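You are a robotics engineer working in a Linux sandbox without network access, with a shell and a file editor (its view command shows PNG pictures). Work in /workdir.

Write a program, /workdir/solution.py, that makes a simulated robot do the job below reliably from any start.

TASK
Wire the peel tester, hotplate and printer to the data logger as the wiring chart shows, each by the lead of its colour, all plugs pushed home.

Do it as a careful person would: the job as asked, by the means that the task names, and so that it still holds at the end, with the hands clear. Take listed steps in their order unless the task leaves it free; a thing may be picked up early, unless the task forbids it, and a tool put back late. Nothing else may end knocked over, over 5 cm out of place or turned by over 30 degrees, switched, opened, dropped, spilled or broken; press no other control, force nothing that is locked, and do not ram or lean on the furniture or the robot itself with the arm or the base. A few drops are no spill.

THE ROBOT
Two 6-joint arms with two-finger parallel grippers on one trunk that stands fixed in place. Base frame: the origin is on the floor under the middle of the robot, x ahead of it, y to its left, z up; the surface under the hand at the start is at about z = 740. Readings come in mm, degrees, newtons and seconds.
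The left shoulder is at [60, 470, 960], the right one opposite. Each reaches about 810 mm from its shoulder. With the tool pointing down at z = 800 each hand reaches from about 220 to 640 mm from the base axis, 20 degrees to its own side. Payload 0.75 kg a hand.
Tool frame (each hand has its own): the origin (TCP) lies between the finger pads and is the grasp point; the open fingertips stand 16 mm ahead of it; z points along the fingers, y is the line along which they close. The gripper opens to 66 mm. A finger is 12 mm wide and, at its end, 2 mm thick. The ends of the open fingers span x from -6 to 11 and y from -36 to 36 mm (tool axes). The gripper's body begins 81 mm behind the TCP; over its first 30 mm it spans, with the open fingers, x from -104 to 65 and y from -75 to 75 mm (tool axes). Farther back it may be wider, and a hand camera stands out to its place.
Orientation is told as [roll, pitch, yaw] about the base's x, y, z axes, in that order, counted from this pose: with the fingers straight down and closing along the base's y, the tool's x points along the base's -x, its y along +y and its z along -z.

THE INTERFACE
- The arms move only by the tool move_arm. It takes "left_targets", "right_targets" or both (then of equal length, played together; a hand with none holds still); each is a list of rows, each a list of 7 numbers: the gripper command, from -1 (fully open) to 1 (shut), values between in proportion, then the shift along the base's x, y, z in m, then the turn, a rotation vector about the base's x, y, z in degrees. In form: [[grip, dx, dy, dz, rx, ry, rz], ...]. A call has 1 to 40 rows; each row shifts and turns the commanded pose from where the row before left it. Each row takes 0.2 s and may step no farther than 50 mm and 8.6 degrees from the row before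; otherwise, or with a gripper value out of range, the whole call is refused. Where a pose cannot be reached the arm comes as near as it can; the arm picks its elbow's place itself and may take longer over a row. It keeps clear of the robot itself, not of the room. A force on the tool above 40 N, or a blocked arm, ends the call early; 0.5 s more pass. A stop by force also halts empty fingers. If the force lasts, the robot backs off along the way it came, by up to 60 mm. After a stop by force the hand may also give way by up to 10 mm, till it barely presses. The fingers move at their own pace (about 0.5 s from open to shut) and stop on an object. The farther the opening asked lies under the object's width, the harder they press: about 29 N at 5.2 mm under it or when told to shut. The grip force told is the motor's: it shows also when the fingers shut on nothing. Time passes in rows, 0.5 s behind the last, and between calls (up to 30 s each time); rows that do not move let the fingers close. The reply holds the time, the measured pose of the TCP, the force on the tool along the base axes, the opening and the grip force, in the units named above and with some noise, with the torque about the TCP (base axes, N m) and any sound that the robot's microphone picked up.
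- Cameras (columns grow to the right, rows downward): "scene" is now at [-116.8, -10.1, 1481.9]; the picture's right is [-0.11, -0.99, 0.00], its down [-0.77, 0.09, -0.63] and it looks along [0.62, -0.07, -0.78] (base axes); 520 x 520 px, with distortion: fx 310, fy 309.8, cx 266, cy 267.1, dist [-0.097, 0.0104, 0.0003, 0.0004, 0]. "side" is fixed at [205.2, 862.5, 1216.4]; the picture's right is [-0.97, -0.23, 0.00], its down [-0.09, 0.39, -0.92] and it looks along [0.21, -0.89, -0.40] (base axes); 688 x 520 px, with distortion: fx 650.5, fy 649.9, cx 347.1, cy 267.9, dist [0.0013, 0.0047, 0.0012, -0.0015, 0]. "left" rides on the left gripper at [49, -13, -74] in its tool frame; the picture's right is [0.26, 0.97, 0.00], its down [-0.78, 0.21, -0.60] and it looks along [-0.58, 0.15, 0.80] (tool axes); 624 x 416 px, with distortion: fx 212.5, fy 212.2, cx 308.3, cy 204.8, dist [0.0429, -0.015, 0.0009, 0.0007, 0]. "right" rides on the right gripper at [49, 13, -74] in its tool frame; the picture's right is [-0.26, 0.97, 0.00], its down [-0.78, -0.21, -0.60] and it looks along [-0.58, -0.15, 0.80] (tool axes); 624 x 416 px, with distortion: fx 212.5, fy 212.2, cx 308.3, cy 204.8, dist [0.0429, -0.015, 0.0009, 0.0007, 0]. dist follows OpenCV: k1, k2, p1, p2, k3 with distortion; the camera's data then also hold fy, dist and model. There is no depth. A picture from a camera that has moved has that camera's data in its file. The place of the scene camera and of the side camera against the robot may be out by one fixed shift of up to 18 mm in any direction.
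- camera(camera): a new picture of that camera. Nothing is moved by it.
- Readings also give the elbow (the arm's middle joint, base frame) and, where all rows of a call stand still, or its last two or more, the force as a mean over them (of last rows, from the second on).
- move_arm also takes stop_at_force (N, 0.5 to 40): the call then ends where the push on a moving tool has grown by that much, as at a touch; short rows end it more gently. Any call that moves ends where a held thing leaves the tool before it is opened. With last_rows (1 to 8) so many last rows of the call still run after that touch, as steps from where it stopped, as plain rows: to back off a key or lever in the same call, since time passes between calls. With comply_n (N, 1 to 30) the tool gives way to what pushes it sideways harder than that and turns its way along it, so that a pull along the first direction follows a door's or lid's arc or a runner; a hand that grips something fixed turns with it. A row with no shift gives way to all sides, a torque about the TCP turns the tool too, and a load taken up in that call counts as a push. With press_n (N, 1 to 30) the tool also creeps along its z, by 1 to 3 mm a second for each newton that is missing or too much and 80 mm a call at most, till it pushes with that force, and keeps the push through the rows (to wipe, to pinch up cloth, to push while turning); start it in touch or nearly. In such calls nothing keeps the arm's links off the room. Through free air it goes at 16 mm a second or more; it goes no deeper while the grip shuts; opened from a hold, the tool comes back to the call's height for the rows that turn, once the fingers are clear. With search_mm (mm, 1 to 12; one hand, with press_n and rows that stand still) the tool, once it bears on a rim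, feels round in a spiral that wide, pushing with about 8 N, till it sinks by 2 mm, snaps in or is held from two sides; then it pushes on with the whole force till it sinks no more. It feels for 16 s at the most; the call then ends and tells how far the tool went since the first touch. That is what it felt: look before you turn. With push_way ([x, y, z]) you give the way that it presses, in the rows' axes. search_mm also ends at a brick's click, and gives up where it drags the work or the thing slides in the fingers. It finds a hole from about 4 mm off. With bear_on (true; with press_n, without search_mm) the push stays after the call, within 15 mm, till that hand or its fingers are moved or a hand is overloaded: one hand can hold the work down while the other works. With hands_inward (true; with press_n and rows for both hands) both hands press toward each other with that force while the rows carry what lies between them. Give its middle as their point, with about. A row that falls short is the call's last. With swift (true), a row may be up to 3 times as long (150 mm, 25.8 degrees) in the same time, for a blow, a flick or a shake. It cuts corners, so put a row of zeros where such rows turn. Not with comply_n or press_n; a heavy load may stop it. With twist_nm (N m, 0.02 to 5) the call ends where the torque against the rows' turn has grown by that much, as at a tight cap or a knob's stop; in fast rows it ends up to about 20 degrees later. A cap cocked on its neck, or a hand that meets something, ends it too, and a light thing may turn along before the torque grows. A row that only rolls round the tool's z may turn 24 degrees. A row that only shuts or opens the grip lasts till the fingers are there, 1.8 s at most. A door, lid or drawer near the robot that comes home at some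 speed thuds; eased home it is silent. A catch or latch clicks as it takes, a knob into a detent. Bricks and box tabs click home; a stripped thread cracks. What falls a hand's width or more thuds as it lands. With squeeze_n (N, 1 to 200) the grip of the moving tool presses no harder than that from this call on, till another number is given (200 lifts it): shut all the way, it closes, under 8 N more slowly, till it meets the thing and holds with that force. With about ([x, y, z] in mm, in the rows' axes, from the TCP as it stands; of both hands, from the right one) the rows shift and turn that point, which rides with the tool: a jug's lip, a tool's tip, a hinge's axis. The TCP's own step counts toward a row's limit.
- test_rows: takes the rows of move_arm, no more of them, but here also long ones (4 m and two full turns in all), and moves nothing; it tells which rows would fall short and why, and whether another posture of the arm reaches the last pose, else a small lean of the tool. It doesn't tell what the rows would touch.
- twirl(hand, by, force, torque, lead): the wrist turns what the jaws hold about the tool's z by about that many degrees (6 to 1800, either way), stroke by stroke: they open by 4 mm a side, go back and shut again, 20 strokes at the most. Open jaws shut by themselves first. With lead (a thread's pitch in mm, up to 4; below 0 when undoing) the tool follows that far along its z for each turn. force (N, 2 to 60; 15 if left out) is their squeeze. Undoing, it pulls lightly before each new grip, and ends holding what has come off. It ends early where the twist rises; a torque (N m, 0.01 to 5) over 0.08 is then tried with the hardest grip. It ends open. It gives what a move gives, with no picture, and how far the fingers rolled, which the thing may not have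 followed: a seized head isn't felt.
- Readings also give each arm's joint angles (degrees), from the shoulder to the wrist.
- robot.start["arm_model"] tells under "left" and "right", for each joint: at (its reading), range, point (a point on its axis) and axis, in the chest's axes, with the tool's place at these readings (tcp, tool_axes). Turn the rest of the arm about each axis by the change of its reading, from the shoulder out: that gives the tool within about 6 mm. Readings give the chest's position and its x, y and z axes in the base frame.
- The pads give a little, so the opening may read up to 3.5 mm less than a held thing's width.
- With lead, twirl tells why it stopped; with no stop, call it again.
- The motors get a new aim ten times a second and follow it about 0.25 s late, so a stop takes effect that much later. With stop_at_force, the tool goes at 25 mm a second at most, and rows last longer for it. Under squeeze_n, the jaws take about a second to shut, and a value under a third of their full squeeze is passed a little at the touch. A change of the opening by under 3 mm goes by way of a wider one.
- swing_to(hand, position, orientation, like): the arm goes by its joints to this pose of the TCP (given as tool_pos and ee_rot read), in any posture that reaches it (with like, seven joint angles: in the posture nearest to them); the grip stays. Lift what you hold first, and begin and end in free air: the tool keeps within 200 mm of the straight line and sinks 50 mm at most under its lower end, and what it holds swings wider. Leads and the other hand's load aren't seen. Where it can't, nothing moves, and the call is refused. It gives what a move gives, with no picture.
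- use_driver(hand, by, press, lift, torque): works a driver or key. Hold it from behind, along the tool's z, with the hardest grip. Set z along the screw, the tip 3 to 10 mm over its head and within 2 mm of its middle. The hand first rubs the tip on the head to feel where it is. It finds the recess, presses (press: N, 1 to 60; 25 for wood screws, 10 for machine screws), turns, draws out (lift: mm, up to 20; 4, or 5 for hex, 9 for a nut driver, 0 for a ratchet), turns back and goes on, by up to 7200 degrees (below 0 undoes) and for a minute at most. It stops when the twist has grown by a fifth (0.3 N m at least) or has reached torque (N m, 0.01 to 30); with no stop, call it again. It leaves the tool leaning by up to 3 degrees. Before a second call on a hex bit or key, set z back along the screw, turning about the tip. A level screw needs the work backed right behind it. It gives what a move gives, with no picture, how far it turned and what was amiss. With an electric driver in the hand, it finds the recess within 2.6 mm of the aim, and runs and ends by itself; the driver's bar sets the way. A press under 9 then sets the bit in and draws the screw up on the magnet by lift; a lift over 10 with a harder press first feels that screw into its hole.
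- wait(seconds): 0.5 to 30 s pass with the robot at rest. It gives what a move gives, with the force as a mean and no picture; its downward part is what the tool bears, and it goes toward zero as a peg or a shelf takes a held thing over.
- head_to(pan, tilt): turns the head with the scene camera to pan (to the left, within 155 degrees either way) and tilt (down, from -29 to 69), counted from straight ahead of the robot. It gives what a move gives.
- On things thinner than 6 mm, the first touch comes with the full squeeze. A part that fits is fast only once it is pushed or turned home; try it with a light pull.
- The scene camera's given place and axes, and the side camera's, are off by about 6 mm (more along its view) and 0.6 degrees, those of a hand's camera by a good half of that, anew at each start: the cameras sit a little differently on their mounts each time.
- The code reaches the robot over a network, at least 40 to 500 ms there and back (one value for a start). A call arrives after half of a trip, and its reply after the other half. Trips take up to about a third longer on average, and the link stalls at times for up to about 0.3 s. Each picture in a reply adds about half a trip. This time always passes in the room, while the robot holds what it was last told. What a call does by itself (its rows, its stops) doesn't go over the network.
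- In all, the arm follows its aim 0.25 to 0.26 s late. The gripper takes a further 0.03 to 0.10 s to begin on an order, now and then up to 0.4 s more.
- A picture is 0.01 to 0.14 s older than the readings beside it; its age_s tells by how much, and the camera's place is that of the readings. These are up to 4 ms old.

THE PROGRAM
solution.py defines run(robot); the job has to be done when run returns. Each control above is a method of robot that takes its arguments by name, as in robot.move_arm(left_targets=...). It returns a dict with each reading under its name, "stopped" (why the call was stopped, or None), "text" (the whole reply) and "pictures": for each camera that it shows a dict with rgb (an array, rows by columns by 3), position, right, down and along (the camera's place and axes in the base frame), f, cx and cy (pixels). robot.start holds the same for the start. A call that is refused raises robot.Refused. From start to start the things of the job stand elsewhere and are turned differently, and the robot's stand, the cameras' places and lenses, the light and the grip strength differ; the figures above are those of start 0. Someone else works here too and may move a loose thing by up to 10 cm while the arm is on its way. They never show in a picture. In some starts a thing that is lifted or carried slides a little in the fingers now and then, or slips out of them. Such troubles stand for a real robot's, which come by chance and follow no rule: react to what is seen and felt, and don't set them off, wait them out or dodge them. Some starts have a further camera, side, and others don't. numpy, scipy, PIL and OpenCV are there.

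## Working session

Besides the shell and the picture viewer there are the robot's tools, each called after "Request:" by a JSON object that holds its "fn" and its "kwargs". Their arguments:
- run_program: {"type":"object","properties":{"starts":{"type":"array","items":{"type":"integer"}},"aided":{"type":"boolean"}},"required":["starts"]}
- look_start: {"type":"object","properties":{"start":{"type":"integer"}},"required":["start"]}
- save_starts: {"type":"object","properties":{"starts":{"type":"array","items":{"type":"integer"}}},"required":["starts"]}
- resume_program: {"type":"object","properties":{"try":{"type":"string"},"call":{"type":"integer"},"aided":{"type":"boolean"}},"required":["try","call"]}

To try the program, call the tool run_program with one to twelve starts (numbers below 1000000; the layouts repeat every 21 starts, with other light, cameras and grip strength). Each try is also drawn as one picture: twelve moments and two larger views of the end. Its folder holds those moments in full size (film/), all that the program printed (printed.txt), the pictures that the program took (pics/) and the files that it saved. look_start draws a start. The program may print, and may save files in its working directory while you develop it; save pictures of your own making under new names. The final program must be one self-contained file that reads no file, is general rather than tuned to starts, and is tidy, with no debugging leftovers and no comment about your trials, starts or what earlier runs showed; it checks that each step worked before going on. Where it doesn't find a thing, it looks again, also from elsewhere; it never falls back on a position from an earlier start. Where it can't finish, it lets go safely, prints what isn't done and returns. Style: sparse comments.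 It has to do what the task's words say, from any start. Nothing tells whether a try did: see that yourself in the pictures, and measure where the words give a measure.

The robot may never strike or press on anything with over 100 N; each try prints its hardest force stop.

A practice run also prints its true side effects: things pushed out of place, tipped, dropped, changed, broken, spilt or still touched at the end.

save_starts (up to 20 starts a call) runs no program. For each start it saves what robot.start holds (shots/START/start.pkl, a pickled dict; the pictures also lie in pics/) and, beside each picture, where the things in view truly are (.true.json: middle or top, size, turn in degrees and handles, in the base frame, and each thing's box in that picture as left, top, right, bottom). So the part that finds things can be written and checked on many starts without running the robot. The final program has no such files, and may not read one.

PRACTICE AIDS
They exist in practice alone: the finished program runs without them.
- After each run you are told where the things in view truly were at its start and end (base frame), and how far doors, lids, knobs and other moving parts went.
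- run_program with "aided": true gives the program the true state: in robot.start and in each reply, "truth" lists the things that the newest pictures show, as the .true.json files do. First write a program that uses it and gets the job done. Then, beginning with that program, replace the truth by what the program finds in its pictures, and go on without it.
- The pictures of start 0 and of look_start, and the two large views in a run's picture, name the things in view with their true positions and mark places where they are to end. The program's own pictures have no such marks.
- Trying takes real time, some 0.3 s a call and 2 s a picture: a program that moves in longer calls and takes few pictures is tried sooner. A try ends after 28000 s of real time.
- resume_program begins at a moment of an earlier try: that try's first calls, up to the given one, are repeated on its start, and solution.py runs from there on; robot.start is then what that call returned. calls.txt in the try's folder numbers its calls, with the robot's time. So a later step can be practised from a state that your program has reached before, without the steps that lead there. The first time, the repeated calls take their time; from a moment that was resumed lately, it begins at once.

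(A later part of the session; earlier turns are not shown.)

```bash
cd /workdir && cat src/p1_geom.py src/p3_arm.py
```

```text
"""Wires the peel tester, hotplate and printer to the data logger. Units: mm and degrees."""
import contextlib
import copy
import functools
import itertools

import cv2
import numpy as np
from scipy.optimize import linear_sum_assignment
from scipy.spatial.transform import Rotation

HANDS = ('left', 'right')
SIDE = {'left': 1, 'right': -1}
TABLE = 740.
UP = np.array([0., 0., 1.])
TOOL_DOWN = np.diag([-1., 1., -1.])
norm = np.linalg.norm


# ---------------------------------------------------------------- geometry

def turn(vector):
    return cv2.Rodrigues(np.radians(np.asarray(vector, float)))[0]


def turn_of(R):
    return np.degrees(Rotation.from_matrix(R).as_rotvec())


def wrap(angle):
    return (angle + 180) % 360 - 180


def heading(v):
    return np.degrees(np.arctan2(v[1], v[0]))


def skew(v):
    return np.array([[0, -v[2], v[1]], [v[2], 0, -v[0]], [-v[1], v[0], 0]])


class Pose:
    def __init__(self, p=(0, 0, 0), R=None):
        self.p = np.array(p, float)
        self.R = np.eye(3) if R is None else R

    def __matmul__(self, other):
        if isinstance(other, Pose):
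            return Pose(self.p + self.R @ other.p, self.R @ other.R)
        return np.asarray(other, float) @ self.R.T + self.p

    def inv(self):
        return Pose(-self.R.T @ self.p, self.R.T)

    def shifted(self, d):
        return Pose(self.p + d, self.R)

    def nudged(self, x):
        """The pose after a shift and a turn, both in its own axes."""
        return self @ Pose(x[:3], turn(x[3:]))

    def nudge_to(self, other):
        d = self.inv() @ other
        return np.r_[d.p, turn_of(d.R)]

    def toward(self, other, t):
        return self.nudged(t * self.nudge_to(other))


def level(p, yaw):
    return Pose(p, turn([0, 0, yaw]))


def tool_pose(p, yaw=0., tilt=0., lean=0.):
    """Fingers down and ahead by tilt, the wrist to the left by lean; the hand's camera looks along yaw."""
    return Pose(p, turn([0, 0, yaw]) @ turn([-lean, 0, 0]) @ turn([0, -tilt, 0]) @ TOOL_DOWN)


class View:
    """A picture with its lens and place."""

    def __init__(self, pic, reach=260.):
        self.range = reach
        self.rgb = np.asarray(pic['rgb'])[..., :3].astype(np.float32)
        axes = np.array([pic['right'], pic['down'], pic['along']], float).T
        self.pose = Pose(pic['position'], Rotation.from_matrix(axes).as_matrix())
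        self.f = np.array([pic['f'], pic.get('fy', pic['f'])], float)
        self.centre = np.array([pic['cx'], pic['cy']], float)
        self.dist = np.array(pic.get('dist', np.zeros(5)), float)
        self.free = np.ones(self.rgb.shape[:2], np.float32)

    def pixels(self, c):
        z = np.maximum(c[..., 2], 1e-2)
        x, y = c[..., 0] / z, c[..., 1] / z
        r2 = np.minimum(x * x + y * y, 3.5)
        k1, k2, p1, p2, k3 = self.dist[:5]
        g = 1 + r2 * (k1 + r2 * (k2 + r2 * k3))
        bent = np.stack([x * g + 2 * p1 * x * y + p2 * (r2 + 2 * x * x),
                         y * g + 2 * p2 * x * y + p1 * (r2 + 2 * y * y)], -1)
        return np.where(c[..., 2:] > 1, np.clip(bent * self.f + self.centre, -3e3, 3e3), -3e3)

    def project(self, points):
        return self.pixels(self.pose.inv() @ points)

    def slopes(self, c):
        """Pixel change per mm, for points given in the camera's axes."""
        return np.stack([self.pixels(c + d) - self.pixels(c - d) for d in 0.5 * np.eye(3)], -1)

    def hide(self, points, rim=3):
        """Marks the hull of the points as not free."""
        uv = self.project(points)
        uv = uv[uv[:, 0] > -3e3]
        if len(uv) > 2:
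            hull = cv2.convexHull(np.rint(uv).astype(np.int32))
            cv2.fillConvexPoly(self.free, hull, 0)
            cv2.polylines(self.free, [hull], True, 0, 2 * rim + 1)

    def at(self, uv, image=None):
        uv = np.asarray(uv, np.float32)
        flat = uv.reshape(-1, uv.shape[-2], 2)
        image = self.rgb if image is None else image
        out = cv2.remap(image, flat[..., 0], flat[..., 1], cv2.INTER_LINEAR)
        return out.reshape(uv.shape[:-1] + image.shape[2:])


def motion_slopes(points):
    """Change of points per unit of a nudge of the frame that they are fixed in."""
    spin = np.radians(np.cross(np.eye(3), points[:, None])).transpose(0, 2, 1)
    return np.concatenate([np.broadcast_to(np.eye(3), spin.shape), spin], 2)


class Chain:
    """Kinematics of one arm."""

    def __init__(self, start, hand):
        model = start['arm_model'][hand]
        self.used = [i for i, a in enumerate(model['axis']) if norm(a) > 0.5]
        chest = Pose(start['chest position'], np.array(start['chest axes'], float).T)
        self.q0 = np.array(model['at'], float)[self.used]
        self.limits = np.array(model['range'], float)[self.used]
        self.points = chest @ np.array(model['point'])[self.used]
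        axes = np.array(model['axis'])[self.used] @ chest.R.T
        self.axes = axes / norm(axes, axis=1)[:, None]
        self.tool = chest @ Pose(model['tcp'], Rotation.from_matrix(np.array(model['tool_axes']).T).as_matrix())

    def forward(self, q):
        """The tool's pose and its slopes against the joints, in base axes."""
        R, t, axes, points = np.eye(3), np.zeros(3), [], []
        for a, p, d in zip(self.axes, self.points, q - self.q0):
            axes.append(R @ a)
            points.append(R @ p + t)
            Q = turn(a * d)
            t, R = t + R @ (p - Q @ p), R @ Q
        tool = Pose(t, R) @ self.tool
        axes = np.array(axes)
        return tool, np.vstack([np.radians(np.cross(axes, tool.p - np.array(points))).T, axes.T])

    def inverse(self, goal, q):
        """The joints near q that reach goal, and by how much they miss it."""
        q = np.array(q, float)
        for _ in range(25):
            tool, J = self.forward(q)
            miss = np.r_[goal.p - tool.p, 3 * np.degrees(cv2.Rodrigues(goal.R @ tool.R.T)[0].ravel())]
            if norm(miss) < 0.03:
                break
            J[3:] *= 3
            step = np.linalg.solve(J.T @ J + 2e-3 * np.eye(6), J.T @ miss)
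            q += step * min(1, 20 / np.abs(step).max())
        return q, norm(miss)


# ---------------------------------------------------------------- arms

# Friction lets each joint rest this far behind its command, in degrees.
PLAY = np.array([0.2, 0.75, 0.45, 0.16, 0.18, 0.16])
STIFFNESS = np.array([5., 5.2, 5.2, 1.5, 2.7, 1.5])  # N m per degree

# Convex parts of a finger in the tool's axes: x, y inside and outside of the shut finger, z.
FINGER = ([(8, 0.4, 2.8, 15.5), (-1, 0.4, 2.8, 15.5), (20, 5.7, 23, -37.5), (20, 6.8, 20, -59), (-24.7, 6.6, 20, -55.7)],
          [(23, 6.4, 25.3, -60), (28, 6.4, 25.3, -54), (28, 6.4, 25.3, -47), (23, 6.4, 25.3, -41), (16, 6.4, 25.3, -40)],
          [(21, 6.8, 25, -56), (20.4, 8, 25, -79), (-8.3, 7, 25, -65), (-24.7, 6.6, 20, -55.7)])

# Boxes, as spans in x, y and z: the gripper's body in the tool's axes, the instruments in their panels' axes.
GRIPPER = ((-32, 32, -75, 75, -111, -81), (30, 68, -35, 35, -111, -68), (-104, -32, -35, 35, -111, -85))
CASINGS = {'PEEL TESTER': ((0, 130, -125, 125, -35, 35), (10, 130, -123, 123, 35, 80)),
           LOGGER: ((0, 130, -133, 133, -35, 41), (125, 250, -200, 200, -35, 260)),
           'HOTPLATE': ((0, 130, -66, 66, -35, 35), (8, 130, -60, 60, 35, 56)),
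           'PRINTER': ((0, 130, -46, 46, -35, 35), (18, 130, -38, 38, 35, 64))}


@functools.lru_cache
def hand_points(opening):
    t = np.linspace(0, 1, 7)[:, None, None, None]
    parts = [finger_corners(part, side, opening) for part in FINGER for side in (1, -1)]
    parts += [np.array(list(itertools.product(b[:2], b[2:4], b[4:])), float) for b in GRIPPER]
    return np.unique(np.concatenate([(p[:, None] * t + p * (1 - t)).reshape(-1, 3) for p in parts]).round(), axis=0)


def finger_corners(part, side, opening):
    return np.array([[x, side * (y + opening / 2), z] for x, *ys, z in part for y in ys])


def clearance(points, obstacles):
    """Least distance from the points to the obstacles, each a frame and boxes in it, or to 2 mm under the table."""
    gap = points[:, 2].min() - TABLE + 2
    for frame, boxes in obstacles.values():
        local = frame.inv() @ points
        for box in np.array(boxes):
            gap = min(gap, np.maximum(box[::2] - local, local - box[1::2]).max(1).min())
    return gap


class Trouble(Exception):
    """A step did not work."""


class Arm:
    """One arm, moved by true poses: readings corrected by joint offsets, commands by the joints' play."""

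    def __init__(self, robot, hand, obstacles):
        self.robot, self.hand, self.side, self.obstacles = robot, hand, SIDE[hand], obstacles
        self.held = None
        self.chain = Chain(robot.start, hand)
        self.offsets, self.slack = np.zeros(6), np.zeros(6)
        self.asked_opening = 66.
        self.read(robot.start)
        self.given_mount = self.chain.forward(self.q)[0].inv() @ View(robot.start['pictures'][hand]).pose
        self.mount = self.given_mount

    def read(self, reply):
        angles = Rotation.from_euler('xyz', reply[self.hand + '_ee_rot'], degrees=True)
        tool = Pose(reply[self.hand + '_tool_pos'], angles.as_matrix() @ TOOL_DOWN)
        self.q = self.chain.inverse(tool, np.array(reply[self.hand + '_joint angles'])[self.chain.used])[0]
        self.force = np.array(reply.get(self.hand + '_mean force', reply[self.hand + '_contact_force']), float)
        self.opening = reply[self.hand + '_opening']
        self.stopped = reply['stopped']

    @property
    def pose(self):
        return self.at(self.q)

    def at(self, q):
        return self.chain.forward(q + self.offsets)[0]

    def solve(self, goal, *seeds):
        """Joint readings for goal, with the elbow up and the wrist neither straight nor flipped over."""
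        for seed in seeds:
            q, miss = self.chain.inverse(goal, seed + self.offsets)
            if q[4] < 0:
                q[3:] = q[3] + 180, -q[4], q[5] + 180
                q, miss = self.chain.inverse(goal, q)
            q = wrap(q - self.offsets)
            inside = np.all((q > self.chain.limits[:, 0] + 3) & (q < self.chain.limits[:, 1] - 3))
            if miss < 0.5 and inside and q[2] > 25 and abs(q[3]) < 125 and q[4] > 10:
                return q

    def reach(self, goal, opening, margin=3.):
        """Joint readings for goal, if the arm can work there with the hand clear."""
        if clearance(goal @ hand_points(opening), self.obstacles) >= margin:
            q = self.solve(goal, self.chain.q0)
            if q is not None and 32 < q[2] < 148 and q[4] > 14:
                return q

    def plan(self, goals, step=30., margin=20.):
        """Joint readings along a clear way through the goals, or None."""
        path = [self.q]
        for goal in goals:
            first = path[-1]
            last = self.solve(goal, first, self.chain.q0)
            if last is None:
                return None
            count = int(max(norm(goal.p - self.at(first).p) / step, np.abs(last - first).max() / 7.5)) + 1
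            path += [first + t * (last - first) for t in np.arange(1, count + 1) / count]
        hand = hand_points(round(self.opening if self.held else self.asked_opening))
        if self.held:
            hand = np.r_[hand, self.held.frame @ plug_parts(self.held.kind)[2]]
        places = [self.at(q) @ hand for q in path]
        gaps = np.array([clearance(place, self.obstacles) for place in places])
        run = np.r_[0, np.cumsum(norm(np.diff(places, axis=0), axis=2).mean(1))]
        needed = np.minimum(np.minimum(gaps[0] + 0.1 * run, max(gaps[-1], 3) + 0.1 * (run[-1] - run)) - 1.5, margin)
        return path if np.all(gaps >= needed) else None

    def send(self, commands, rest=1, **options):
        """Runs through these joint commands, of which the first is the present one."""
        grip = float(np.clip(1 - self.asked_opening / 33, -1, 1))
        poses = [self.chain.forward(q)[0] for q in commands]
        rows = []
        for a, b in zip(poses, poses[1:]):
            shift, spin = b.p - a.p, turn_of(b.R @ a.R.T)
            count = int(max(norm(shift) / 49, norm(spin) / 8.4)) + 1
            rows += [[grip] + (np.r_[shift / 1000, spin] / count).tolist()] * count
        rows += [[grip] + [0.] * 6] * rest
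        for first in range(0, len(rows), 40):
            reply = self.robot.move_arm(**{self.hand + '_targets': rows[first:first + 40]}, **options)
            self.read(reply)
            if self.stopped:
                break
        return reply

    def check(self):
        if self.stopped:
            self.slack = np.zeros(6)
            raise Trouble('the %s arm was stopped: %s' % (self.hand, self.stopped))

    def go(self, *goals, step=30., margin=0., **options):
        path = self.plan(goals, step, margin)
        if path is None:
            raise Trouble('the %s arm cannot go there' % self.hand)
        commands, run = [self.q + self.slack], np.zeros(6)
        for a, b in zip(path, path[1:]):
            run = np.where((b - a) * run >= 0, run, 0) + b - a
            self.slack = self.slack + (PLAY * np.sign(run) - self.slack) * np.clip(np.abs(run) / 0.1 - 0.3, 0, 1)
            commands.append(b + self.slack)
        self.send(commands, **options)
        self.check()

    def line_up(self, goal, way, back=8.):
        """Backs off and comes to goal along way with every joint sliding. Gives what is left of the way."""
        end = self.solve(goal, self.q)
        start = self.solve(goal.shifted(-back * way), self.q)
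        if end is None or start is None:
            raise Trouble('the %s arm cannot go there' % self.hand)
        sense = np.where(end >= start, 1, -1)
        start = end - sense * np.maximum(np.abs(end - start), 0.25)
        commands = [self.q + self.slack, start - sense * PLAY]
        self.slack = sense * PLAY
        self.send(commands + [start + t * (end - start) + self.slack for t in (0.1, 0.5, 0.8, 1)])
        self.check()
        miss = goal.p - self.pose.p
        if norm(miss) > 6:
            self.slack = self.slack + end - self.q
        return miss

    def command(self, joints):
        """Sets the joints' command. Tells whether a snap was heard."""
        start = self.q + self.slack
        reply = self.send([start, (start + joints) / 2, joints])
        self.slack = joints - self.q
        self.check()
        return 'snap' in str(reply.get('heard'))

    def creep(self, shift, push=(0, 0, 0)):
        """Shifts the command, and adds what the soft joints need to push harder by so many newtons."""
        J = self.chain.forward(self.q)[1]
        return self.command(self.q + self.slack + np.linalg.solve(J, np.r_[shift, 0, 0, 0])
                            + np.degrees(J[:3].T @ push) / 1000 / STIFFNESS)

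    def brace(self, way):
        """Takes up the joints' play for a move along way."""
        self.command(self.q + PLAY * np.tanh(30 * np.linalg.solve(self.chain.forward(self.q)[1], np.r_[way, 0, 0, 0])))

    def shove(self, way, limit, entry=-np.inf, sweep=0.):
        """Pushes along way in short steps, harder where it stalls. Up to entry it only sweeps lightly sideways.
        Tells whether something snapped in."""
        start, aim, gone, force, snaps = self.pose.p, 0., -2., 0., []
        while len(snaps) < 25 and not any(snaps[:-1]):
            last, gone = gone, (self.pose.p - start) @ way
            more = 4. * (gone - last < 1.2)
            if more and (force > (7 if gone < entry else 40) or -self.force @ way > limit):
                break
            snaps.append(self.creep((gone + 2.5 - aim) * way + sweep * (0 < gone < entry), more * way))
            aim, force = gone + 2.5, force + more
        note('  shove', len(snaps), any(snaps), gone, force, self.force)  #dbg
        return self.command(self.q) or any(snaps)

    def open(self, opening, **options):
        self.asked_opening = opening
        self.send([self.q], rest=2, **options)

    def look(self):
        view = View(self.robot.camera(camera=self.hand)['pictures'][self.hand])
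        view.q = self.chain.inverse(view.pose @ self.given_mount.inv(), self.q)[0]
        view.arm, view.opening = self, self.opening
        self.place(view)
        return view

    def place(self, view):
        view.tool = self.at(view.q)
        view.pose = view.tool @ self.mount
        view.free[:] = 1
        t = np.linspace(0, 1, 9)[:, None, None, None]
        for side, part in itertools.product((1, -1), FINGER):
            corners = finger_corners(part, side, view.opening)
            view.hide(view.tool @ (corners[:, None] * t + corners * (1 - t)).reshape(-1, 3))


def carried(point, frame):
    """Turns a shift and a turn about point, in base axes, into a nudge of frame."""
    A = np.kron(np.eye(2), frame.R.T)
    A[:3, 3:] = -frame.R.T @ np.radians(skew(frame.p - point))
    return A


class Calibration:
    """Joint offsets, camera mounts and panel places that best explain all views of the panels."""

    def __init__(self, arms, frames):
        self.arms, self.frames, self.sightings = list(arms), frames, []

    def add(self, view, name, frame, information):
        self.frames.setdefault(name, level(frame.p, heading(frame.R[:, 0])))
        self.sightings.append((view.arm, view.q, name, view.pose.inv() @ frame, information))

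    def solve(self, rounds=4):
        names = list(self.frames)
        size = 12 * len(self.arms) + 4 * len(names)
        stiffness = 1 / np.square(([1.5] * 3 + [3.] * 3 + [3.] * 3 + [0.4] * 3) * len(self.arms)
                                  + [1e3, 1e3, 0.7, 1e2] * len(names))
        for _ in range(rounds):
            away = [np.r_[a.offsets, a.given_mount.nudge_to(a.mount)] for a in self.arms]
            away += [[0, 0, self.frames[n].p[2] - TABLE - SOCKET_HEIGHT, 0] for n in names]
            H, g = np.diag(stiffness), -stiffness * np.concatenate(away)
            self.misfits = []
            for arm, q, name, seen, information in self.sightings:
                tool, slopes = arm.chain.forward(q + arm.offsets)
                camera, frame = tool @ arm.mount, self.frames[name]
                miss = (camera @ seen).nudge_to(frame)
                by_camera = carried(camera.p, frame)
                J = np.zeros((6, size))
                i, k = 12 * self.arms.index(arm), 12 * len(self.arms) + 4 * names.index(name)
                J[:, i:i + 6] = -carried(tool.p, frame) @ slopes
                J[:, i + 6:i + 12] = -by_camera @ np.kron(np.eye(2), camera.R)
                J[:, k:k + 4] = carried(frame.p, frame)[:, [0, 1, 2, 5]]
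                noise = by_camera @ np.diag(np.square([0.3] * 3 + [0.12] * 3)) @ by_camera.T
                W = information @ np.linalg.inv(np.eye(6) + noise @ information)
                self.misfits.append(miss @ W @ miss)
                W = W / (1 + self.misfits[-1] / 15)
                H += J.T @ W @ J
                g -= J.T @ W @ miss
            step = np.linalg.solve(H, g)
            for i, arm in enumerate(self.arms):
                arm.offsets = arm.offsets + step[12 * i:12 * i + 6]
                arm.mount = arm.mount.nudged(step[12 * i + 6:12 * i + 12])
            for name, d in zip(names, step[12 * len(self.arms):].reshape(-1, 4)):
                self.frames[name] = level(self.frames[name].p + d[:3], heading(self.frames[name].R[:, 0]) + d[3])
        self.spread = np.sqrt(np.diag(np.linalg.inv(H)))
```

```bash
cd /workdir && cat src/p5_rig.py
```

```text
# ---------------------------------------------------------------- the rig

class Rig:
    def __init__(self, robot):
        self.robot = robot
        self.frames = {}
        self.obstacles = {'walls': (Pose(), [(-1e3, 1e3, 690, 1e3, 0, 2e3), (-1e3, 1e3, -1e3, -690, 0, 2e3)])}
        self.arms = {hand: Arm(robot, hand, self.obstacles) for hand in HANDS}
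        self.panels = {name: Panel(name) for name in PANELS}
        self.calibration = Calibration(self.arms.values(), self.frames)

    def park(self, arm):
        here, rest = arm.pose, tool_pose([320, 490 * arm.side, TABLE + 220])
        if norm(here.p - rest.p) > 40:
            self.travel(arm, rest, low=130, rest=0)

    def route(self, arm, goal, step=40., low=0.):
        """Poses on a way to goal: straight if that is clear, else higher up or farther back."""
        here = arm.pose
        for height, back in itertools.product((low, low + 45, 120, 170, 0), (0, 40, 90)):
            ends = [Pose([p.p[0] - back, p.p[1], max(p.p[2], TABLE + height)], p.R) for p in (here, goal)]
            goals = [p for p, q in zip(ends, (here, goal)) if norm(p.p - q.p) > 1] + [goal]
            if arm.plan(goals, step) is not None:
                return goals

    def travel(self, arm, goal, step=40., low=0., **options):
        for _ in range(2):
            goals = self.route(arm, goal, step, low)
            if goals is None:
                raise Trouble('the %s arm has no way there' % arm.hand)
            arm.go(*goals, step=step, **options)
            if norm(arm.pose.p - goal.p) < 25:
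                return
        raise Trouble('the %s arm did not get there' % arm.hand)

    def take(self, arm):
        """Gets the other arm out of this one's way."""
        for other in self.arms.values():
            if other is not arm:
                self.park(other)

    def overview(self):
        for arm in self.arms.values():
            self.park(arm)
        self.scene = View(self.robot.camera(camera='scene')['pictures']['scene'], np.inf)

    @property
    def row(self):
        return self.frames[LOGGER]

    def socket(self, label):
        name, u, _ = SOCKETS[label]
        return self.frames[name] @ Pose([0, -u, 0])

    def sight(self, view, reaches=(6, 2), spread=(6, 6, 6, 2, 2, 2)):
        """Feeds the known panels in this view to the calibration."""
        total = 0
        for name, frame in list(self.frames.items()):
            frame, information, count = track_panel(view, self.panels[name], frame, reaches, spread)
            if count >= 4:
                note('  sight', name, count, self.frames[name].nudge_to(frame))  #dbg
                self.calibration.add(view, name, frame, information)
                total += count
        if total:
            self.calibrate(view)
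        return total

    def discover(self, view, name, guess, *search):
        panel = self.panels[name]
        score, frame = search_panel(view, panel, guess, *search)
        if score < 0.5:
            return False
        frame, information, count = track_panel(view, panel, frame, (8, 4, 2), [20, 20, 20, 6, 6, 6])
        note('  discover', name, score, count, len(panel.patches), frame.p, turn_of(frame.R))  #dbg
        if count < 0.7 * len(panel.patches):
            return False
        self.calibration.add(view, name, frame, information)
        self.calibrate(view)
        return True

    def calibrate(self, view):
        self.calibration.solve()
        self.obstacles.update({name: (frame, CASINGS[name]) for name, frame in self.frames.items()})
        view.arm.place(view)

    def aim(self, arm, target, distance, yaw, tilt, lean=0.):
        """The tool's pose from which target shows beside the fingers, at that distance from the camera."""
        R = tool_pose(target, yaw, tilt, lean).R
        return Pose(target - R @ (arm.mount.p + distance * np.array([-0.2, -0.05 * arm.side, 0.98])), R)

    def visit(self, arm, pose, low=0.):
        """A view from that pose, if the arm gets there."""
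        if arm.reach(pose, 66, 10) is not None:
            self.take(arm)
            arm.asked_opening = 66.
            with contextlib.suppress(Trouble):
                self.travel(arm, pose, low=low, rest=2)
                return arm.look()

    def find_logger(self, arm):
        for x, y, yaw in ((370, 60, 0), (430, 60, 0), (370, 150, 10), (370, 0, -15), (310, 60, 0), (400, -60, 0)):
            view = self.visit(arm, tool_pose([x, y * arm.side, TABLE + 150], yaw * arm.side, 55))
            if view is None:
                continue
            if LOGGER in self.frames:
                guess, depths, yaws = self.row, (-15, 0, 15), (-5, 0, 5)
            else:
                guess, depths, yaws = level([x, 0, TABLE + SOCKET_HEIGHT], 0), np.arange(40, 250, 16), range(-15, 16, 6)
            if self.discover(view, LOGGER, guess, 160, depths, (-5, 0, 5), yaws):
                return
        raise Trouble('the data logger was not found')

    def survey(self, arm, shift):
        """Finds the instruments on this arm's side and calibrates the arm on them."""
        self.find_logger(arm)
        side = arm.side
        for along, distance, yaw, tilt, lean in ((20, 170, -10, 58, 0), (60, 170, 15, 45, 20), (60, 190, -30, 38, -10),
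                                                 (190, 180, 10, 55, 0), (290, 180, 18, 55, 0), (380, 180, 27, 55, 0),
                                                 (300, 200, 35, 40, 0), (330, 200, -25, 35, 0)):
            place = self.row @ Pose([0, (along + shift) * side, 0])
            view = self.visit(arm, self.aim(arm, place.p, distance, heading(place.R[:, 0]) + yaw * side, tilt, lean * side))
            note('survey', arm.hand, along, view is not None)  #dbg
            if view is None:
                continue
            self.sight(view, (10, 4, 2), (10, 10, 10, 4, 4, 4))
            for name in PANELS:
                if name not in self.frames and along > 150:
                    self.discover(view, name, place, 110, (-28, -14, 0, 14, 28), (0,), (-6, 0, 6))

    def find_instruments(self):
        self.overview()
        for shift in (0, 45, -45):
            for arm in self.arms.values():
                self.survey(arm, shift)
            if len(self.frames) == len(PANELS):
                return
        raise Trouble('not all of the instruments were found')

    def chart_views(self, chart):
        self.overview()
        yield self.scene
        for tilt, distance, across in ((50, 330, -50), (40, 280, -100), (58, 380, 0), (45, 260, 30)):
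            for arm in self.arms.values():
                yield self.visit(arm, self.aim(arm, chart @ [0, across, 0], distance, -8 * arm.side, tilt))

    def read_wiring(self):
        """Reads the chart behind the logger from ever more places until it is clear. Gives colour and sockets by lead."""
        chart = self.row @ Pose([255, 0, 130], turn([0, 30, 0]))
        same_kind = [[SOCKETS[a][2] == SOCKETS[b][2] for b in LOGGER_SOCKETS] for a in DEVICE_SOCKETS]
        readings = []
        for view in filter(None, self.chart_views(chart)):
            readings.append(read_chart(view, chart))
            sockets, colours = np.sum(readings, axis=0)
            (sockets, socket_margin), (colours, colour_margin) = best_match(sockets + same_kind), best_match(colours)
            note('wiring', sockets, socket_margin, colours, colour_margin)  #dbg
            if socket_margin > 0.09 and colour_margin > 1:
                return [(list(COLOURS)[c], LOGGER_SOCKETS[s], d) for c, s, d in zip(colours, sockets, DEVICE_SOCKETS)]
        raise Trouble('the wiring chart could not be read')
```

```bash
cd /workdir && sed -n 1,260p src/p6_job.py
```

```text
# ---------------------------------------------------------------- wiring

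OFF = None  #dbg
TILT = 15.
TILTS = (TILT, 22, 29, 36)
# Places, outward and up from a socket's middle, where a plug's tip is set down in turn to sweep inward for the hole.
PECKS = ((0.8, -0.2), (1.2, -1.3), (1.2, 1), (2.8, -0.2), (1.5, -2.4), (1.5, 2.1), (-1.5, -0.2), (3.5, -1.6), (3.5, 1.4))
CARRY_HEIGHT = 75.


def grasp(tilt=TILT, lean=0., back=False):
    """The tool's pose in the frame of the plug that it is to grasp."""
    turned = Pose(UP * 0.16 * abs(lean), turn([-lean, 0, 0]) @ turn([0, 0, 180 * back]))
    return turned @ tool_pose([-4 - 0.27 * (tilt - TILT), 0, 11.7 - 0.1 * (tilt - TILT)], 0, tilt)


def seat(socket, kind, gap=0., roll=0.):
    """A plug's frame on the socket's axis, that far from home."""
    return socket @ Pose([-SHAPES[kind][0][0] - gap, 0, 0], turn([roll, 0, 0]))


def width(kind):
    return 2 * SHAPES[kind][0][1]


def above_table(pose, opening, gap):
    """The pose, raised if need be to keep the hand that far over the table."""
    return pose.shifted(UP * max(0, TABLE + gap - (pose @ hand_points(round(opening)))[:, 2].min()))


class Lead:
    def __init__(self, colour, logger_socket, device_socket):
        self.colour, self.labels = colour, (logger_socket, device_socket)
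        self.kind = SOCKETS[logger_socket][2]
        self.mishaps = []
        self.roll = 50  # by which a flat plug that lies on its side is tipped over

    def failures(self, plug):
        """How often a grasp has failed at this place."""
        return sum(norm(plug.frame.p - p) < 12 for p in self.mishaps)


class Job(Rig):
    def __init__(self, robot):
        super().__init__(robot)
        self.plugged, self.fittings = {}, {}

    def empty(self, lead):
        return [label for label in lead.labels if label not in self.plugged]

    def mark(self, label, fitting):
        """Notes how the socket's plug was put in, or with None that it has none."""
        self.fittings.clear()
        self.plugged.pop(label, None)
        self.obstacles.pop(label, None)
        if fitting:
            self.plugged[label] = fitting
            self.obstacles[label] = (self.socket(label), [(-40, 0, -8, 8, -8, 8)])

    def nearer(self, point):
        return sorted(self.arms.values(), key=lambda arm: norm(arm.chain.points[0] - point))

    # ---- looking

    def coloured(self, view, colour):
        """A copy of the view with this colour's signal, and with the plugs in the sockets left out."""
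        view = copy.copy(view)
        view.signal, view.linear = tint(balanced(view, self.row), colour)
        view.free = view.free.copy()
        for label in self.plugged:
            kind = SOCKETS[label][2]
            view.hide(seat(self.socket(label), kind) @ np.concatenate(plug_parts(kind)), 1)
        return view

    def lead_signals(self, view):
        """For each colour, how surely each pixel shows it."""
        rgb = balanced(view, self.row)
        return np.dstack([np.clip(3 * tint(rgb, c)[0] - (2 if c == 'black' else 0.9), 0, 1) for c in COLOURS])

    def hints(self, lead, count):
        return spot_plugs(self.coloured(self.scene, lead.colour), self.row, count)

    def peek(self, frame, across, tilts=(32, 20, 45)):
        """A near view of this place, from beside the heading across if it can be."""
        yaws = sorted(range(-75, 76, 25), key=lambda yaw: abs(yaw) / 300 + abs(np.cos(np.radians(yaw - across))))
        for arm, yaw, tilt in itertools.product(self.nearer(frame.p), yaws, tilts):
            pose = self.aim(arm, frame.p, 145, yaw, tilt)
            if arm.reach(pose, 66, 10) is not None:
                return self.visit(arm, pose, low=65)

    def find_plugs(self, lead):
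        """A view with loose plugs of the lead. Looks where the head sees some, from two sides, then all over."""
        self.overview()
        hints = [frame for _, frame in self.hints(lead, 4)]
        looks = [(hint, heading(hint.R[:, 0]) + angle) for angle in (0, 65) for hint in hints]
        looks += [(lying(self.row @ Pose([x, y, 0]), lead.kind), 90)
                  for k, y in enumerate(range(-480, 481, 160)) for x in (-70, -160, -250)[::(-1) ** k]]
        best = (0.35, None, [])
        for count, (frame, across) in enumerate(looks, 1):
            view = self.peek(frame, across)
            if view is None:
                continue
            plugs = loose_plugs(self.coloured(view, lead.colour), self.row, lead.kind)
            note('plugs', frame.p.round(), [(p.frame.p.round(1), turn_of(p.frame.R).round(), round(p.share, 2)) for p in plugs])  #dbg
            for plug in plugs:
                plug.share -= 0.15 * lead.failures(plug) * (plug.share < 0.85)
            top = max((plug.share for plug in plugs), default=0)
            if top > best[0]:
                best = (top, view, [plug for plug in plugs if plug.share > min(0.7, top - 0.05)])
            if best[0] > (0.8 if count < 3 else 0.6):
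                break
        return best[1:]

    # ---- choosing a grasp

    def fitting(self, arm, label, tool, rolls=None):
        """Cost and roll at which the arm, holding a plug by this grasp, best gets it into the socket."""
        kind, options = SOCKETS[label][2], []
        for roll in rolls or ((0,) if kind == 'net' else range(0, -36 * arm.side, -7 * arm.side)):
            home = seat(self.socket(label), kind, -1, roll)
            # The wrist gives under the push, which brings the hand nearer to the instrument.
            bent = home @ Pose(R=turn([0, 6, 0])) @ tool
            q = arm.reach(home @ tool, 24, 2)
            if q is not None and q[2] > 48 and clearance(bent @ hand_points(14), self.obstacles) > 2.5:
                options.append((abs(roll) / 15 + max(0, 72 - q[2]) / 4, roll))
        return min(options, default=(np.inf, None))

    def usual_fitting(self, arm, label, tilt):
        if (arm.hand, label, tilt) not in self.fittings:
            cost, roll = self.fitting(arm, label, grasp(tilt))
            self.fittings[arm.hand, label, tilt] = (cost + abs(tilt - TILT) / 7, roll)
        return self.fittings[arm.hand, label, tilt]

    @staticmethod
    def can_grasp(arm, pose):
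        return all(arm.reach(*way) is not None for way in (
            (pose, 16, 1.5), (above_table(pose, 26, 1), 26, 2.5), (pose.shifted(35 * UP), 30, 4)))

    def direct_way(self, frame, labels, leans=(0, 6, 12, 18, 24)):
        """The cheapest cost, arm, grasp and socket by which a plug lying there goes straight in."""
        ways = [(self.usual_fitting(arm, label, tilt)[0] + lean / 6 + 3 * labels.index(label), arm, tilt, sign * lean, label)
                for arm in self.arms.values() for label in labels for tilt in TILTS
                for lean in leans for sign in ((1, -1) if lean else (1,))]
        for cost, arm, tilt, lean, label in sorted(ways, key=lambda way: way[0]):
            if cost < 12 and self.can_grasp(arm, frame @ grasp(tilt, lean)):
                return cost, arm, grasp(tilt, lean), label

    def any_way(self, frame, tilts=(TILT, 3, 27)):
        for lean, back, tilt in itertools.product((0, 8, -8, 16, -16, 25, -25, 33, -33), (0, 1), tilts):
            for arm in self.nearer(frame.p):
                if self.can_grasp(arm, frame @ grasp(tilt, lean, back)):
                    return 12 + abs(lean) / 4, arm, grasp(tilt, lean, back), None

    def choose(self, view, plugs, lead):
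        """The plug to go for, with an arm, a grasp and a socket as far as there are any."""
        clutter, ways = self.lead_signals(view).max(2), []
        for plug in plugs:
            frame = self.settled(plug).frame
            cost, *way = self.direct_way(frame, self.empty(lead)) or self.any_way(frame) or (30, None, None, None)
            cost += 4 * sum(self.finger_room(view, clutter, plug, side)[0] for side in (1, -1))
            ways.append((cost + 6 * lead.failures(plug) - (self.row.inv() @ frame.p)[0] / 8, plug, *way))
        return min(ways, key=lambda way: way[0])[1:]

    @staticmethod
    def settled(plug):
        """Takes the plug to lie flat on the table, as far as the views agree with that."""
        flat = lying(plug.frame, plug.kind)
        off, spread = np.abs(plug.frame.nudge_to(flat)), np.sqrt(np.diag(plug.cover))
        fits = off < np.maximum(2 * spread, [0, 0, 2, 10, 3, 0])
        return plug.drawn_to(flat, np.where(fits, [1e3, 1e3, 0.8 if fits[3:5].all() else 1e3, 1, 0.7, 1e3], 1e3))

    @staticmethod
    def finger_room(view, clutter, plug, side):
        """How cluttered the best place for a finger on that side is, and its gap from the plug."""
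        view = copy.copy(view)
        view.free = view.free.copy()
        view.hide(plug.frame @ np.concatenate(plug_parts(plug.kind)[:2]), 2)
        costs = []
        for gap in (7, 5, 3.5, 2, 0.5):
            place = lattice(range(-9, 4, 3), side * (width(plug.kind) / 2 + gap + np.array([0, 1.5, 3])), (0,))
            uv = view.project(plug.frame @ place)
            seen = view.at(uv, view.free) > 0.99
            costs.append((np.mean(np.where(seen, view.at(uv, clutter), 0.3)) + 0.015 * abs(gap - 7), gap))
        return min(costs)

    def crossing(self, views, frames, plug, colour):
        """For each frame, how much lead, in cubic mm, may run through the air where the fingers would come down."""
        column = lattice(range(-12, 5, 2), range(-14, 15, 2), range(8, 40, 2))
        points = np.array([lying(frame, 'jack') @ column for frame in frames])
        shown = np.ones(points.shape[:2] + (len(COLOURS),))
        for view in views:
            own = copy.copy(view)
            own.free = np.ones_like(view.free)
            for part in plug_parts(plug.kind):
                own.hide(plug.frame @ part, 3)
            for frame in frames[1:]:
                own.hide(frame @ lattice((-12, 8), (-4, 4), (-6, 0)), 3)
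            signals, uv = self.lead_signals(view) * view.free[..., None], view.project(points)
            signals[..., list(COLOURS).index(colour)] *= own.free
            shown = np.minimum(shown, np.stack([view.at(uv, signal) for signal in cv2.split(signals)], -1))
        return 8 * np.sum(shown.max(2) > 0.5, 1)

    # ---- handling

    def hover(self, arm, pose, colour):
        """Brings the half open hand over pose and looks."""
        self.take(arm)
        arm.asked_opening = 30.
        self.travel(arm, pose.shifted(35 * UP), low=CARRY_HEIGHT, rest=2)
        return self.coloured(arm.look(), colour)

    def come_down(self, arm, goal, narrow):
        """Lowers the fingers around what lies at goal. They narrow before the last millimetres if they lean."""
        clear = above_table(goal, arm.asked_opening, 0.5)
        arm.go(clear.shifted(11 * UP), step=12)
        for _ in range(2):
            miss = arm.line_up(clear, -UP, 11)
            if not 2 < norm(miss) < 6:
                break
        note('down', miss, arm.asked_opening, (clear.p - goal.p)[2], arm.force)  #dbg
        if norm(miss) > 6:
            raise Trouble('something is in the way of the fingers')
        if norm(clear.p - goal.p) > 0.7:
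            arm.open(narrow)
            arm.go(above_table(goal, narrow, 0.), margin=-5)

    def pick(self, arm, plug, tool, lead, first_view):
        """Grasps and lifts the plug, unless a lead lies across it."""
        view = self.hover(arm, self.settled(plug).frame @ tool, lead.colour)
        seen = plug.loosened([1, 1, 1, 0.3, 0.3, 0.3]).fitted(view, start=match_plug(view, [plug.frame], plug.kind, 12))
        note('above', seen.frame.p, turn_of(lying(seen.frame, seen.kind).R.T @ seen.frame.R), seen.share, filling(view, plug))  #dbg
        if seen.share > 0.6:
            plug = seen
        elif plug.share < 0.75 or filling(view, plug) < 0.4:
            raise Trouble('no %s plug lies there now' % lead.colour)
        plug = self.settled(plug)
        crossing = self.crossing([first_view, view], [plug.frame], plug, lead.colour)[0]
        note('  crossing', crossing)  #dbg
        if crossing > 120:
            return False
        clutter = self.lead_signals(view).max(2)
        costs, (left, right) = zip(*(self.finger_room(view, clutter, plug, side) for side in (1, -1)))
        note('  room', np.array(costs), left, right)  #dbg
        if max(costs) > 0.52 and lead.failures(plug) != 3:
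            return False
        arm.asked_opening = width(plug.kind) + left + right
        self.come_down(arm, plug.frame @ Pose([0, (left - right) / 2, 0]) @ tool,
                       width(plug.kind) + 3 + abs(left - right))
        self.close(arm, plug, lead.colour)
        arm.go(arm.pose.shifted(40 * UP), step=15, margin=-5, rest=0)
        self.check_hold(arm)
        return True

    def close(self, arm, plug, colour):
        """Shuts the fingers on the plug, which they centre and square, and measures how it sits between them."""
        held = plug.seen_from(arm.pose)
        arm.open(0)
        ahead = held.frame.R[:, 0] * [1, 0, 1] / norm(held.frame.R[::2, 0])
        across = np.array([0, np.sign(held.frame.R[1, 1]), 0])
```

```bash
cd /workdir && sed -n 261,501p src/p6_job.py
```

```text
        centred = Pose(held.frame.p * [1, 0, 1], np.array([ahead, across, np.cross(ahead, across)]).T)
        cover = held.cover * np.outer(*[[1, 0, 1, 0, 1, 0]] * 2)
        arm.held = Plug(plug.kind, centred, cover).loosened([0.3, 1, 0.3, 1.5, 0.7, 0.7])
        self.check_hold(arm)
        view = self.in_hand(arm, arm.look(), colour)
        seen = arm.held.fitted(view, (4, 2, 2))
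        note('hold', arm.opening, seen.frame.p, arm.held.frame.nudge_to(seen.frame), seen.share, filling(view, seen))  #dbg
        if seen.share > (0.25 if colour == 'black' else 0.4):
            arm.held = seen
        elif filling(view, arm.held) < 0.3:
            arm.held = None
            raise Trouble('the fingers hold no %s plug' % colour)

    @staticmethod
    def check_hold(arm):
        if not 8.5 < arm.opening < width(arm.held.kind) + 2.5:
            arm.held = None
            raise Trouble('the fingers are %.1f mm apart, not on a plug' % arm.opening)

    def in_hand(self, arm, view, colour):
        """The view in the tool's axes, for a plug of that colour between the fingers."""
        view = self.coloured(view, colour)
        if colour != 'black':
            view.free[:] = 1
        view.pose = arm.mount
        return view

    def release(self, arm):
        arm.held = None
        arm.open(max(arm.opening + 12, 22))
        pose = arm.pose
        back = pose.shifted(-25 * pose.R[:, 2])
        arm.go(back, back.shifted(25 * UP), step=13, margin=-20, rest=0)

    def put_down(self, arm, frame, lead):
        """Lays the plug, which has that frame in the tool's axes, on a clear spot near its socket."""
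        labels = self.empty(lead)[:1]
        wanted = self.row.inv() @ self.socket(labels[0]).p
        tied = [self.socket(label).p for label in lead.labels if label in self.plugged]
        now = heading((self.row.inv() @ arm.pose @ frame).R[:, 0])
        clutter = cv2.GaussianBlur(self.lead_signals(self.scene).max(2), (0, 0), 6)
        spots = []
        for x, y, yaw in itertools.product((-130, -165, -200), range(-400, 401, 40), range(-135, 136, 45)):
            spot = lying(self.row @ level([x, y, 0], yaw), lead.kind)
            if all(norm(spot.p - p) < 380 for p in tied) and all(norm(spot.p - p) > 30 for p in lead.mishaps):
                crowd = self.scene.at(self.scene.project(spot.p[None]), clutter)[0]
                spots.append((abs(y - wanted[1]) / 150 + abs(yaw) / 150 + abs(yaw - now) / 150 + 8 * crowd, spot))
        goals = ((spot, above_table(spot @ frame.inv(), 22, 1.5).shifted(UP)) for _, spot in sorted(spots, key=lambda s: s[0]))
        goals = list(itertools.islice(((spot, goal) for spot, goal in goals if self.can_grasp(arm, goal)), 40))
        if not goals:
            raise Trouble('there is no room to put the plug down')
        spot, goal = next((pair for pair in goals if self.direct_way(pair[0], labels, (0,))), goals[0])
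        note('put down', spot.p, heading(spot.R[:, 0]))  #dbg
        self.travel(arm, goal.shifted(50 * UP), step=25, low=CARRY_HEIGHT, rest=0)
        arm.go(goal, step=10, margin=-5)
        self.release(arm)

    def drag(self, plug, lead, view):
        """Draws out by its lead a plug that cannot be grasped where it lies, and lays it on a clear spot."""
        frames = trace_lead(self.coloured(view, lead.colour), plug)
        second = self.peek(frames[:5][-1], heading(view.pose.R[:, 2]), (5, 20))
        costs = self.crossing([view, second] if second else [view], frames, plug, lead.colour) / 50
        clutter, beside = self.lead_signals(view).max(2), lattice(range(-9, 4, 3), (-12, -9, -6, 6, 9, 12), (-3,))
        costs += [30 * view.at(view.project(frame @ beside), clutter).mean() for frame in frames]
        costs += np.abs(np.arange(len(frames)) - 2 * max(0, lead.failures(plug) - 2))
        note('drag', np.round(costs))  #dbg
        for k in np.argsort(costs):
            frame, way = frames[k], self.any_way(frames[k], (3, TILT))
            if way:
                break
        else:
            raise Trouble('the %s lead is out of reach' % lead.colour)
        arm, tool = way[1:3]
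        view = self.hover(arm, frame @ tool, lead.colour)
        sides = np.arange(-14, 15.)
        signal = view.at(view.project(frame @ lattice(range(-8, 1, 2), sides, (-2,))), view.signal)
        ridge = np.convolve(signal.reshape(-1, len(sides)).mean(0), np.ones(5) / 5, 'same') - np.abs(sides) / 50
        arm.asked_opening = 20.
        self.come_down(arm, frame @ Pose([0, sides[ridge.argmax()], 0]) @ tool, 10)
        arm.open(0)
        note('  pinch', k, sides[ridge.argmax()], arm.opening)  #dbg
        if arm.opening < 1.5:
            raise Trouble('the fingers missed the %s lead' % lead.colour)
        pose = arm.pose
        out = pose.shifted(5 * UP - 40 * frame.R[:, 0])
        if arm.plan([out], 10, 2) is None:
            out = pose.shifted(5 * UP - 30 * self.row.R[:, 0])
        arm.go(out, out.shifted(40 * UP), step=10, margin=-5, rest=0)
        self.put_down(arm, pose.inv() @ frame @ Pose([min(20 + 8 * k, 45), 0, 0]), lead)

    # ---- plugging in

    def sight_socket(self, arm, label, colour):
        """Looks past the held plug. Notes a slip in the fingers, and gives the socket's frame as seen from here."""
        view = arm.look()
        self.check_hold(arm)
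        before = arm.held
        after = before.loosened([2.5, 0.2, 2, 0.3, 3, 0.2]).fitted(self.in_hand(arm, view, colour), (14, 9, 5, 3, 2))
        ends = np.array(SHAPES[before.kind][0]) * [[1, 0, 1], [-1, 0, -1]]
        moved = np.diff([view.project(view.tool @ plug.frame @ ends)[:, 1] for plug in (before, after)], axis=0)[0]
        note('  slip?', moved, before.frame.nudge_to(after.frame)[::2], after.share)  #dbg
        if after.share > (0.3 if colour == 'black' else 0.5) and np.abs(moved).max() > 3:
            arm.held = after
        for part in plug_parts(arm.held.kind):
            view.hide(view.tool @ arm.held.frame @ part, 2)
        self.sight(view, (4, 2), (3, 3, 3, 1, 1, 1))
        name = SOCKETS[label][0]
        lever = self.frames[name].inv() @ self.socket(label)
        frame, _, count = track_panel(view, self.panels[name], self.frames[name], (4, 2), (1, 1, 1, 0.1, 0.1, 0.1))
        note('  socket', count, self.socket(label).nudge_to(frame @ lever)[:3])  #dbg
        return frame @ lever

    def insert(self, arm, label, lead):
        kind, length = lead.kind, 2 * SHAPES[lead.kind][1][0]
        socket, way = self.socket(label), self.socket(label).R[:, 0]
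        roll = self.fitting(arm, label, arm.held.frame.inv())[1]
        if roll is None:
            raise Trouble('%s is out of reach' % label)

        def before(gap, up=0.):
            return seat(socket, kind, length + gap, roll).shifted(up * UP) @ arm.held.frame.inv()

        def tip():
            return socket.inv() @ arm.pose @ arm.held.frame @ [SHAPES[kind][0][0] + length, 0, 0]

        self.travel(arm, before(22, 28), step=25, low=CARRY_HEIGHT, rest=2)
        for count, (outward, up) in enumerate(PECKS):
            if count % 3 == 0:
                if count:
                    arm.go(before(15), before(22, 28), step=12, margin=-5, rest=2)
                socket = self.sight_socket(arm, label, lead.colour)
                checkpoint(self, 'insert ' + label)  #dbg
                if OFF: socket = socket @ Pose([0, *OFF])  #dbg
                arm.go(before(15, 14), before(15), step=10, margin=-2)
            arm.line_up(before(8), way)
            for depth in (-5, -3, -1.5):
                arm.creep(socket.R @ (([depth, outward * arm.side, up] - tip()) * [1, 0.8, 0.8]))
            start = tip()  #dbg
            snapped = arm.shove(way, 24, 2.6 - tip()[0], -0.6 * arm.side * socket.R[:, 1])
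            note('  push', arm.hand, label, count, snapped, start, tip(), roll, arm.q[2], arm.opening)  #dbg
            self.check_hold(arm)
            if snapped:
                if OFF is not None: return  #dbg
                self.mark(label, (arm, roll))
                return self.release(arm)
            depth = tip()[0]
            arm.go(arm.pose.shifted(-(max(depth, 0) + 10) * way), step=6, margin=-20, rest=0)
            if depth > 5 and count > 0:
                break
        raise Trouble('the %s plug did not go into %s' % (lead.colour, label))

    def recover(self, lead):
        """Frees the hands after a step that failed."""
        for arm in self.arms.values():
            try:
                if arm.held and self.empty(lead):
                    self.check_hold(arm)
                    arm.go(arm.pose.shifted(-15 * self.row.R[:, 0]), step=8, margin=-20, rest=0)
                    self.put_down(arm, arm.held.frame, lead)
            except Trouble:
                pass
            try:
                if arm.asked_opening < 30 or arm.stopped:
                    self.release(arm)
            except Trouble:
                pass

    def wire(self, lead, attempts=9):
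        for _ in range(attempts):
            if not self.empty(lead):
                return
            checkpoint(self, '%s %s' % (lead.colour, self.empty(lead)))  #dbg
            plug = None
            try:
                view, plugs = self.find_plugs(lead)
                if not plugs:
                    return
                plug, arm, tool, label = self.choose(view, plugs, lead)
                note('way', arm and arm.hand, label, plug.frame.p, tool and turn_of(tool.R @ TOOL_DOWN).round())  #dbg
                if arm is None or lead.failures(plug) > 1 or not self.pick(arm, plug, tool, lead, view):
                    self.drag(plug, lead, view)
                elif lead.kind == 'net' and arm.opening < 12.5:
                    lead.roll = -lead.roll
                    self.put_down(arm, arm.held.frame @ Pose(R=turn([lead.roll, 0, 0])), lead)
                elif label:
                    self.insert(arm, label, lead)
                else:
                    self.put_down(arm, arm.held.frame, lead)
            except Trouble as trouble:
                note('TROUBLE', str(trouble)[:110])  #dbg
                if plug:
                    lead.mishaps.append(plug.frame.p)
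                self.recover(lead)

    def reseat(self, label):
        """Feels for a plug in the socket, presses it home and notes whether there is one."""
        socket, kind, fitting = self.socket(label), SOCKETS[label][2], self.plugged.get(label)
        self.mark(label, None)
        try:
            ways = [(self.fitting(arm, label, grasp(tilt), rolls), arm, tilt) for tilt in TILTS for arm, rolls in
                    ([(fitting[0], fitting[1:])] if fitting else [(arm, None) for arm in self.arms.values()])]
            (_, roll), arm, tilt = min(ways, key=lambda way: way[0][0] + way[2] / 7)
            if roll is None:
                raise Trouble('%s is out of reach' % label)
            goal, way = seat(socket, kind, 1, roll) @ grasp(tilt).shifted(-UP), socket.R[:, 0]
            self.take(arm)
            arm.asked_opening = 24.
            self.travel(arm, goal.shifted(-40 * goal.R[:, 2]), low=CARRY_HEIGHT, rest=0)
            for _ in range(3):
                arm.go(goal, step=12, margin=-2)
                arm.open(0)
                start, fitting = arm.pose.p, (arm, roll) if abs(arm.opening - width(kind)) < 3.5 else None
                if fitting:
                    arm.brace(way)
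                    snapped = arm.shove(way, 20)
                    note('  reseat', label, arm.opening, snapped, goal.p - start, arm.pose.p - start)  #dbg
                moved = (arm.pose.p - start) @ way
                self.release(arm)
                if not fitting or snapped or moved < 2.5:
                    break
        finally:
            self.mark(label, fitting)

    def wire_all(self, leads):
        """Wires the leads, those nearest to the instruments first since wired ones arch over that strip."""
        self.overview()
        leads = sorted(leads, key=lambda lead: -sum((self.row.inv() @ frame.p)[0] for _, frame in self.hints(lead, 2)))
        note('order', [(lead.colour, [(round(s, 2), f.p[:2].round()) for s, f in self.hints(lead, 3)]) for lead in leads])  #dbg
        for _ in range(4):
            for lead in leads:
                self.wire(lead)
            checkpoint(self, 'reseat')  #dbg
            for label in sorted(SOCKETS, key=lambda label: self.socket(label).p[1]):
                try:
                    self.reseat(label)
                except Trouble as trouble:
                    note('TROUBLE', label, str(trouble)[:110])  #dbg
                    self.recover(leads[0])
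            note('missing', [label for label in SOCKETS if label not in self.plugged])  #dbg
            if not any(map(self.empty, leads)):
                break
```

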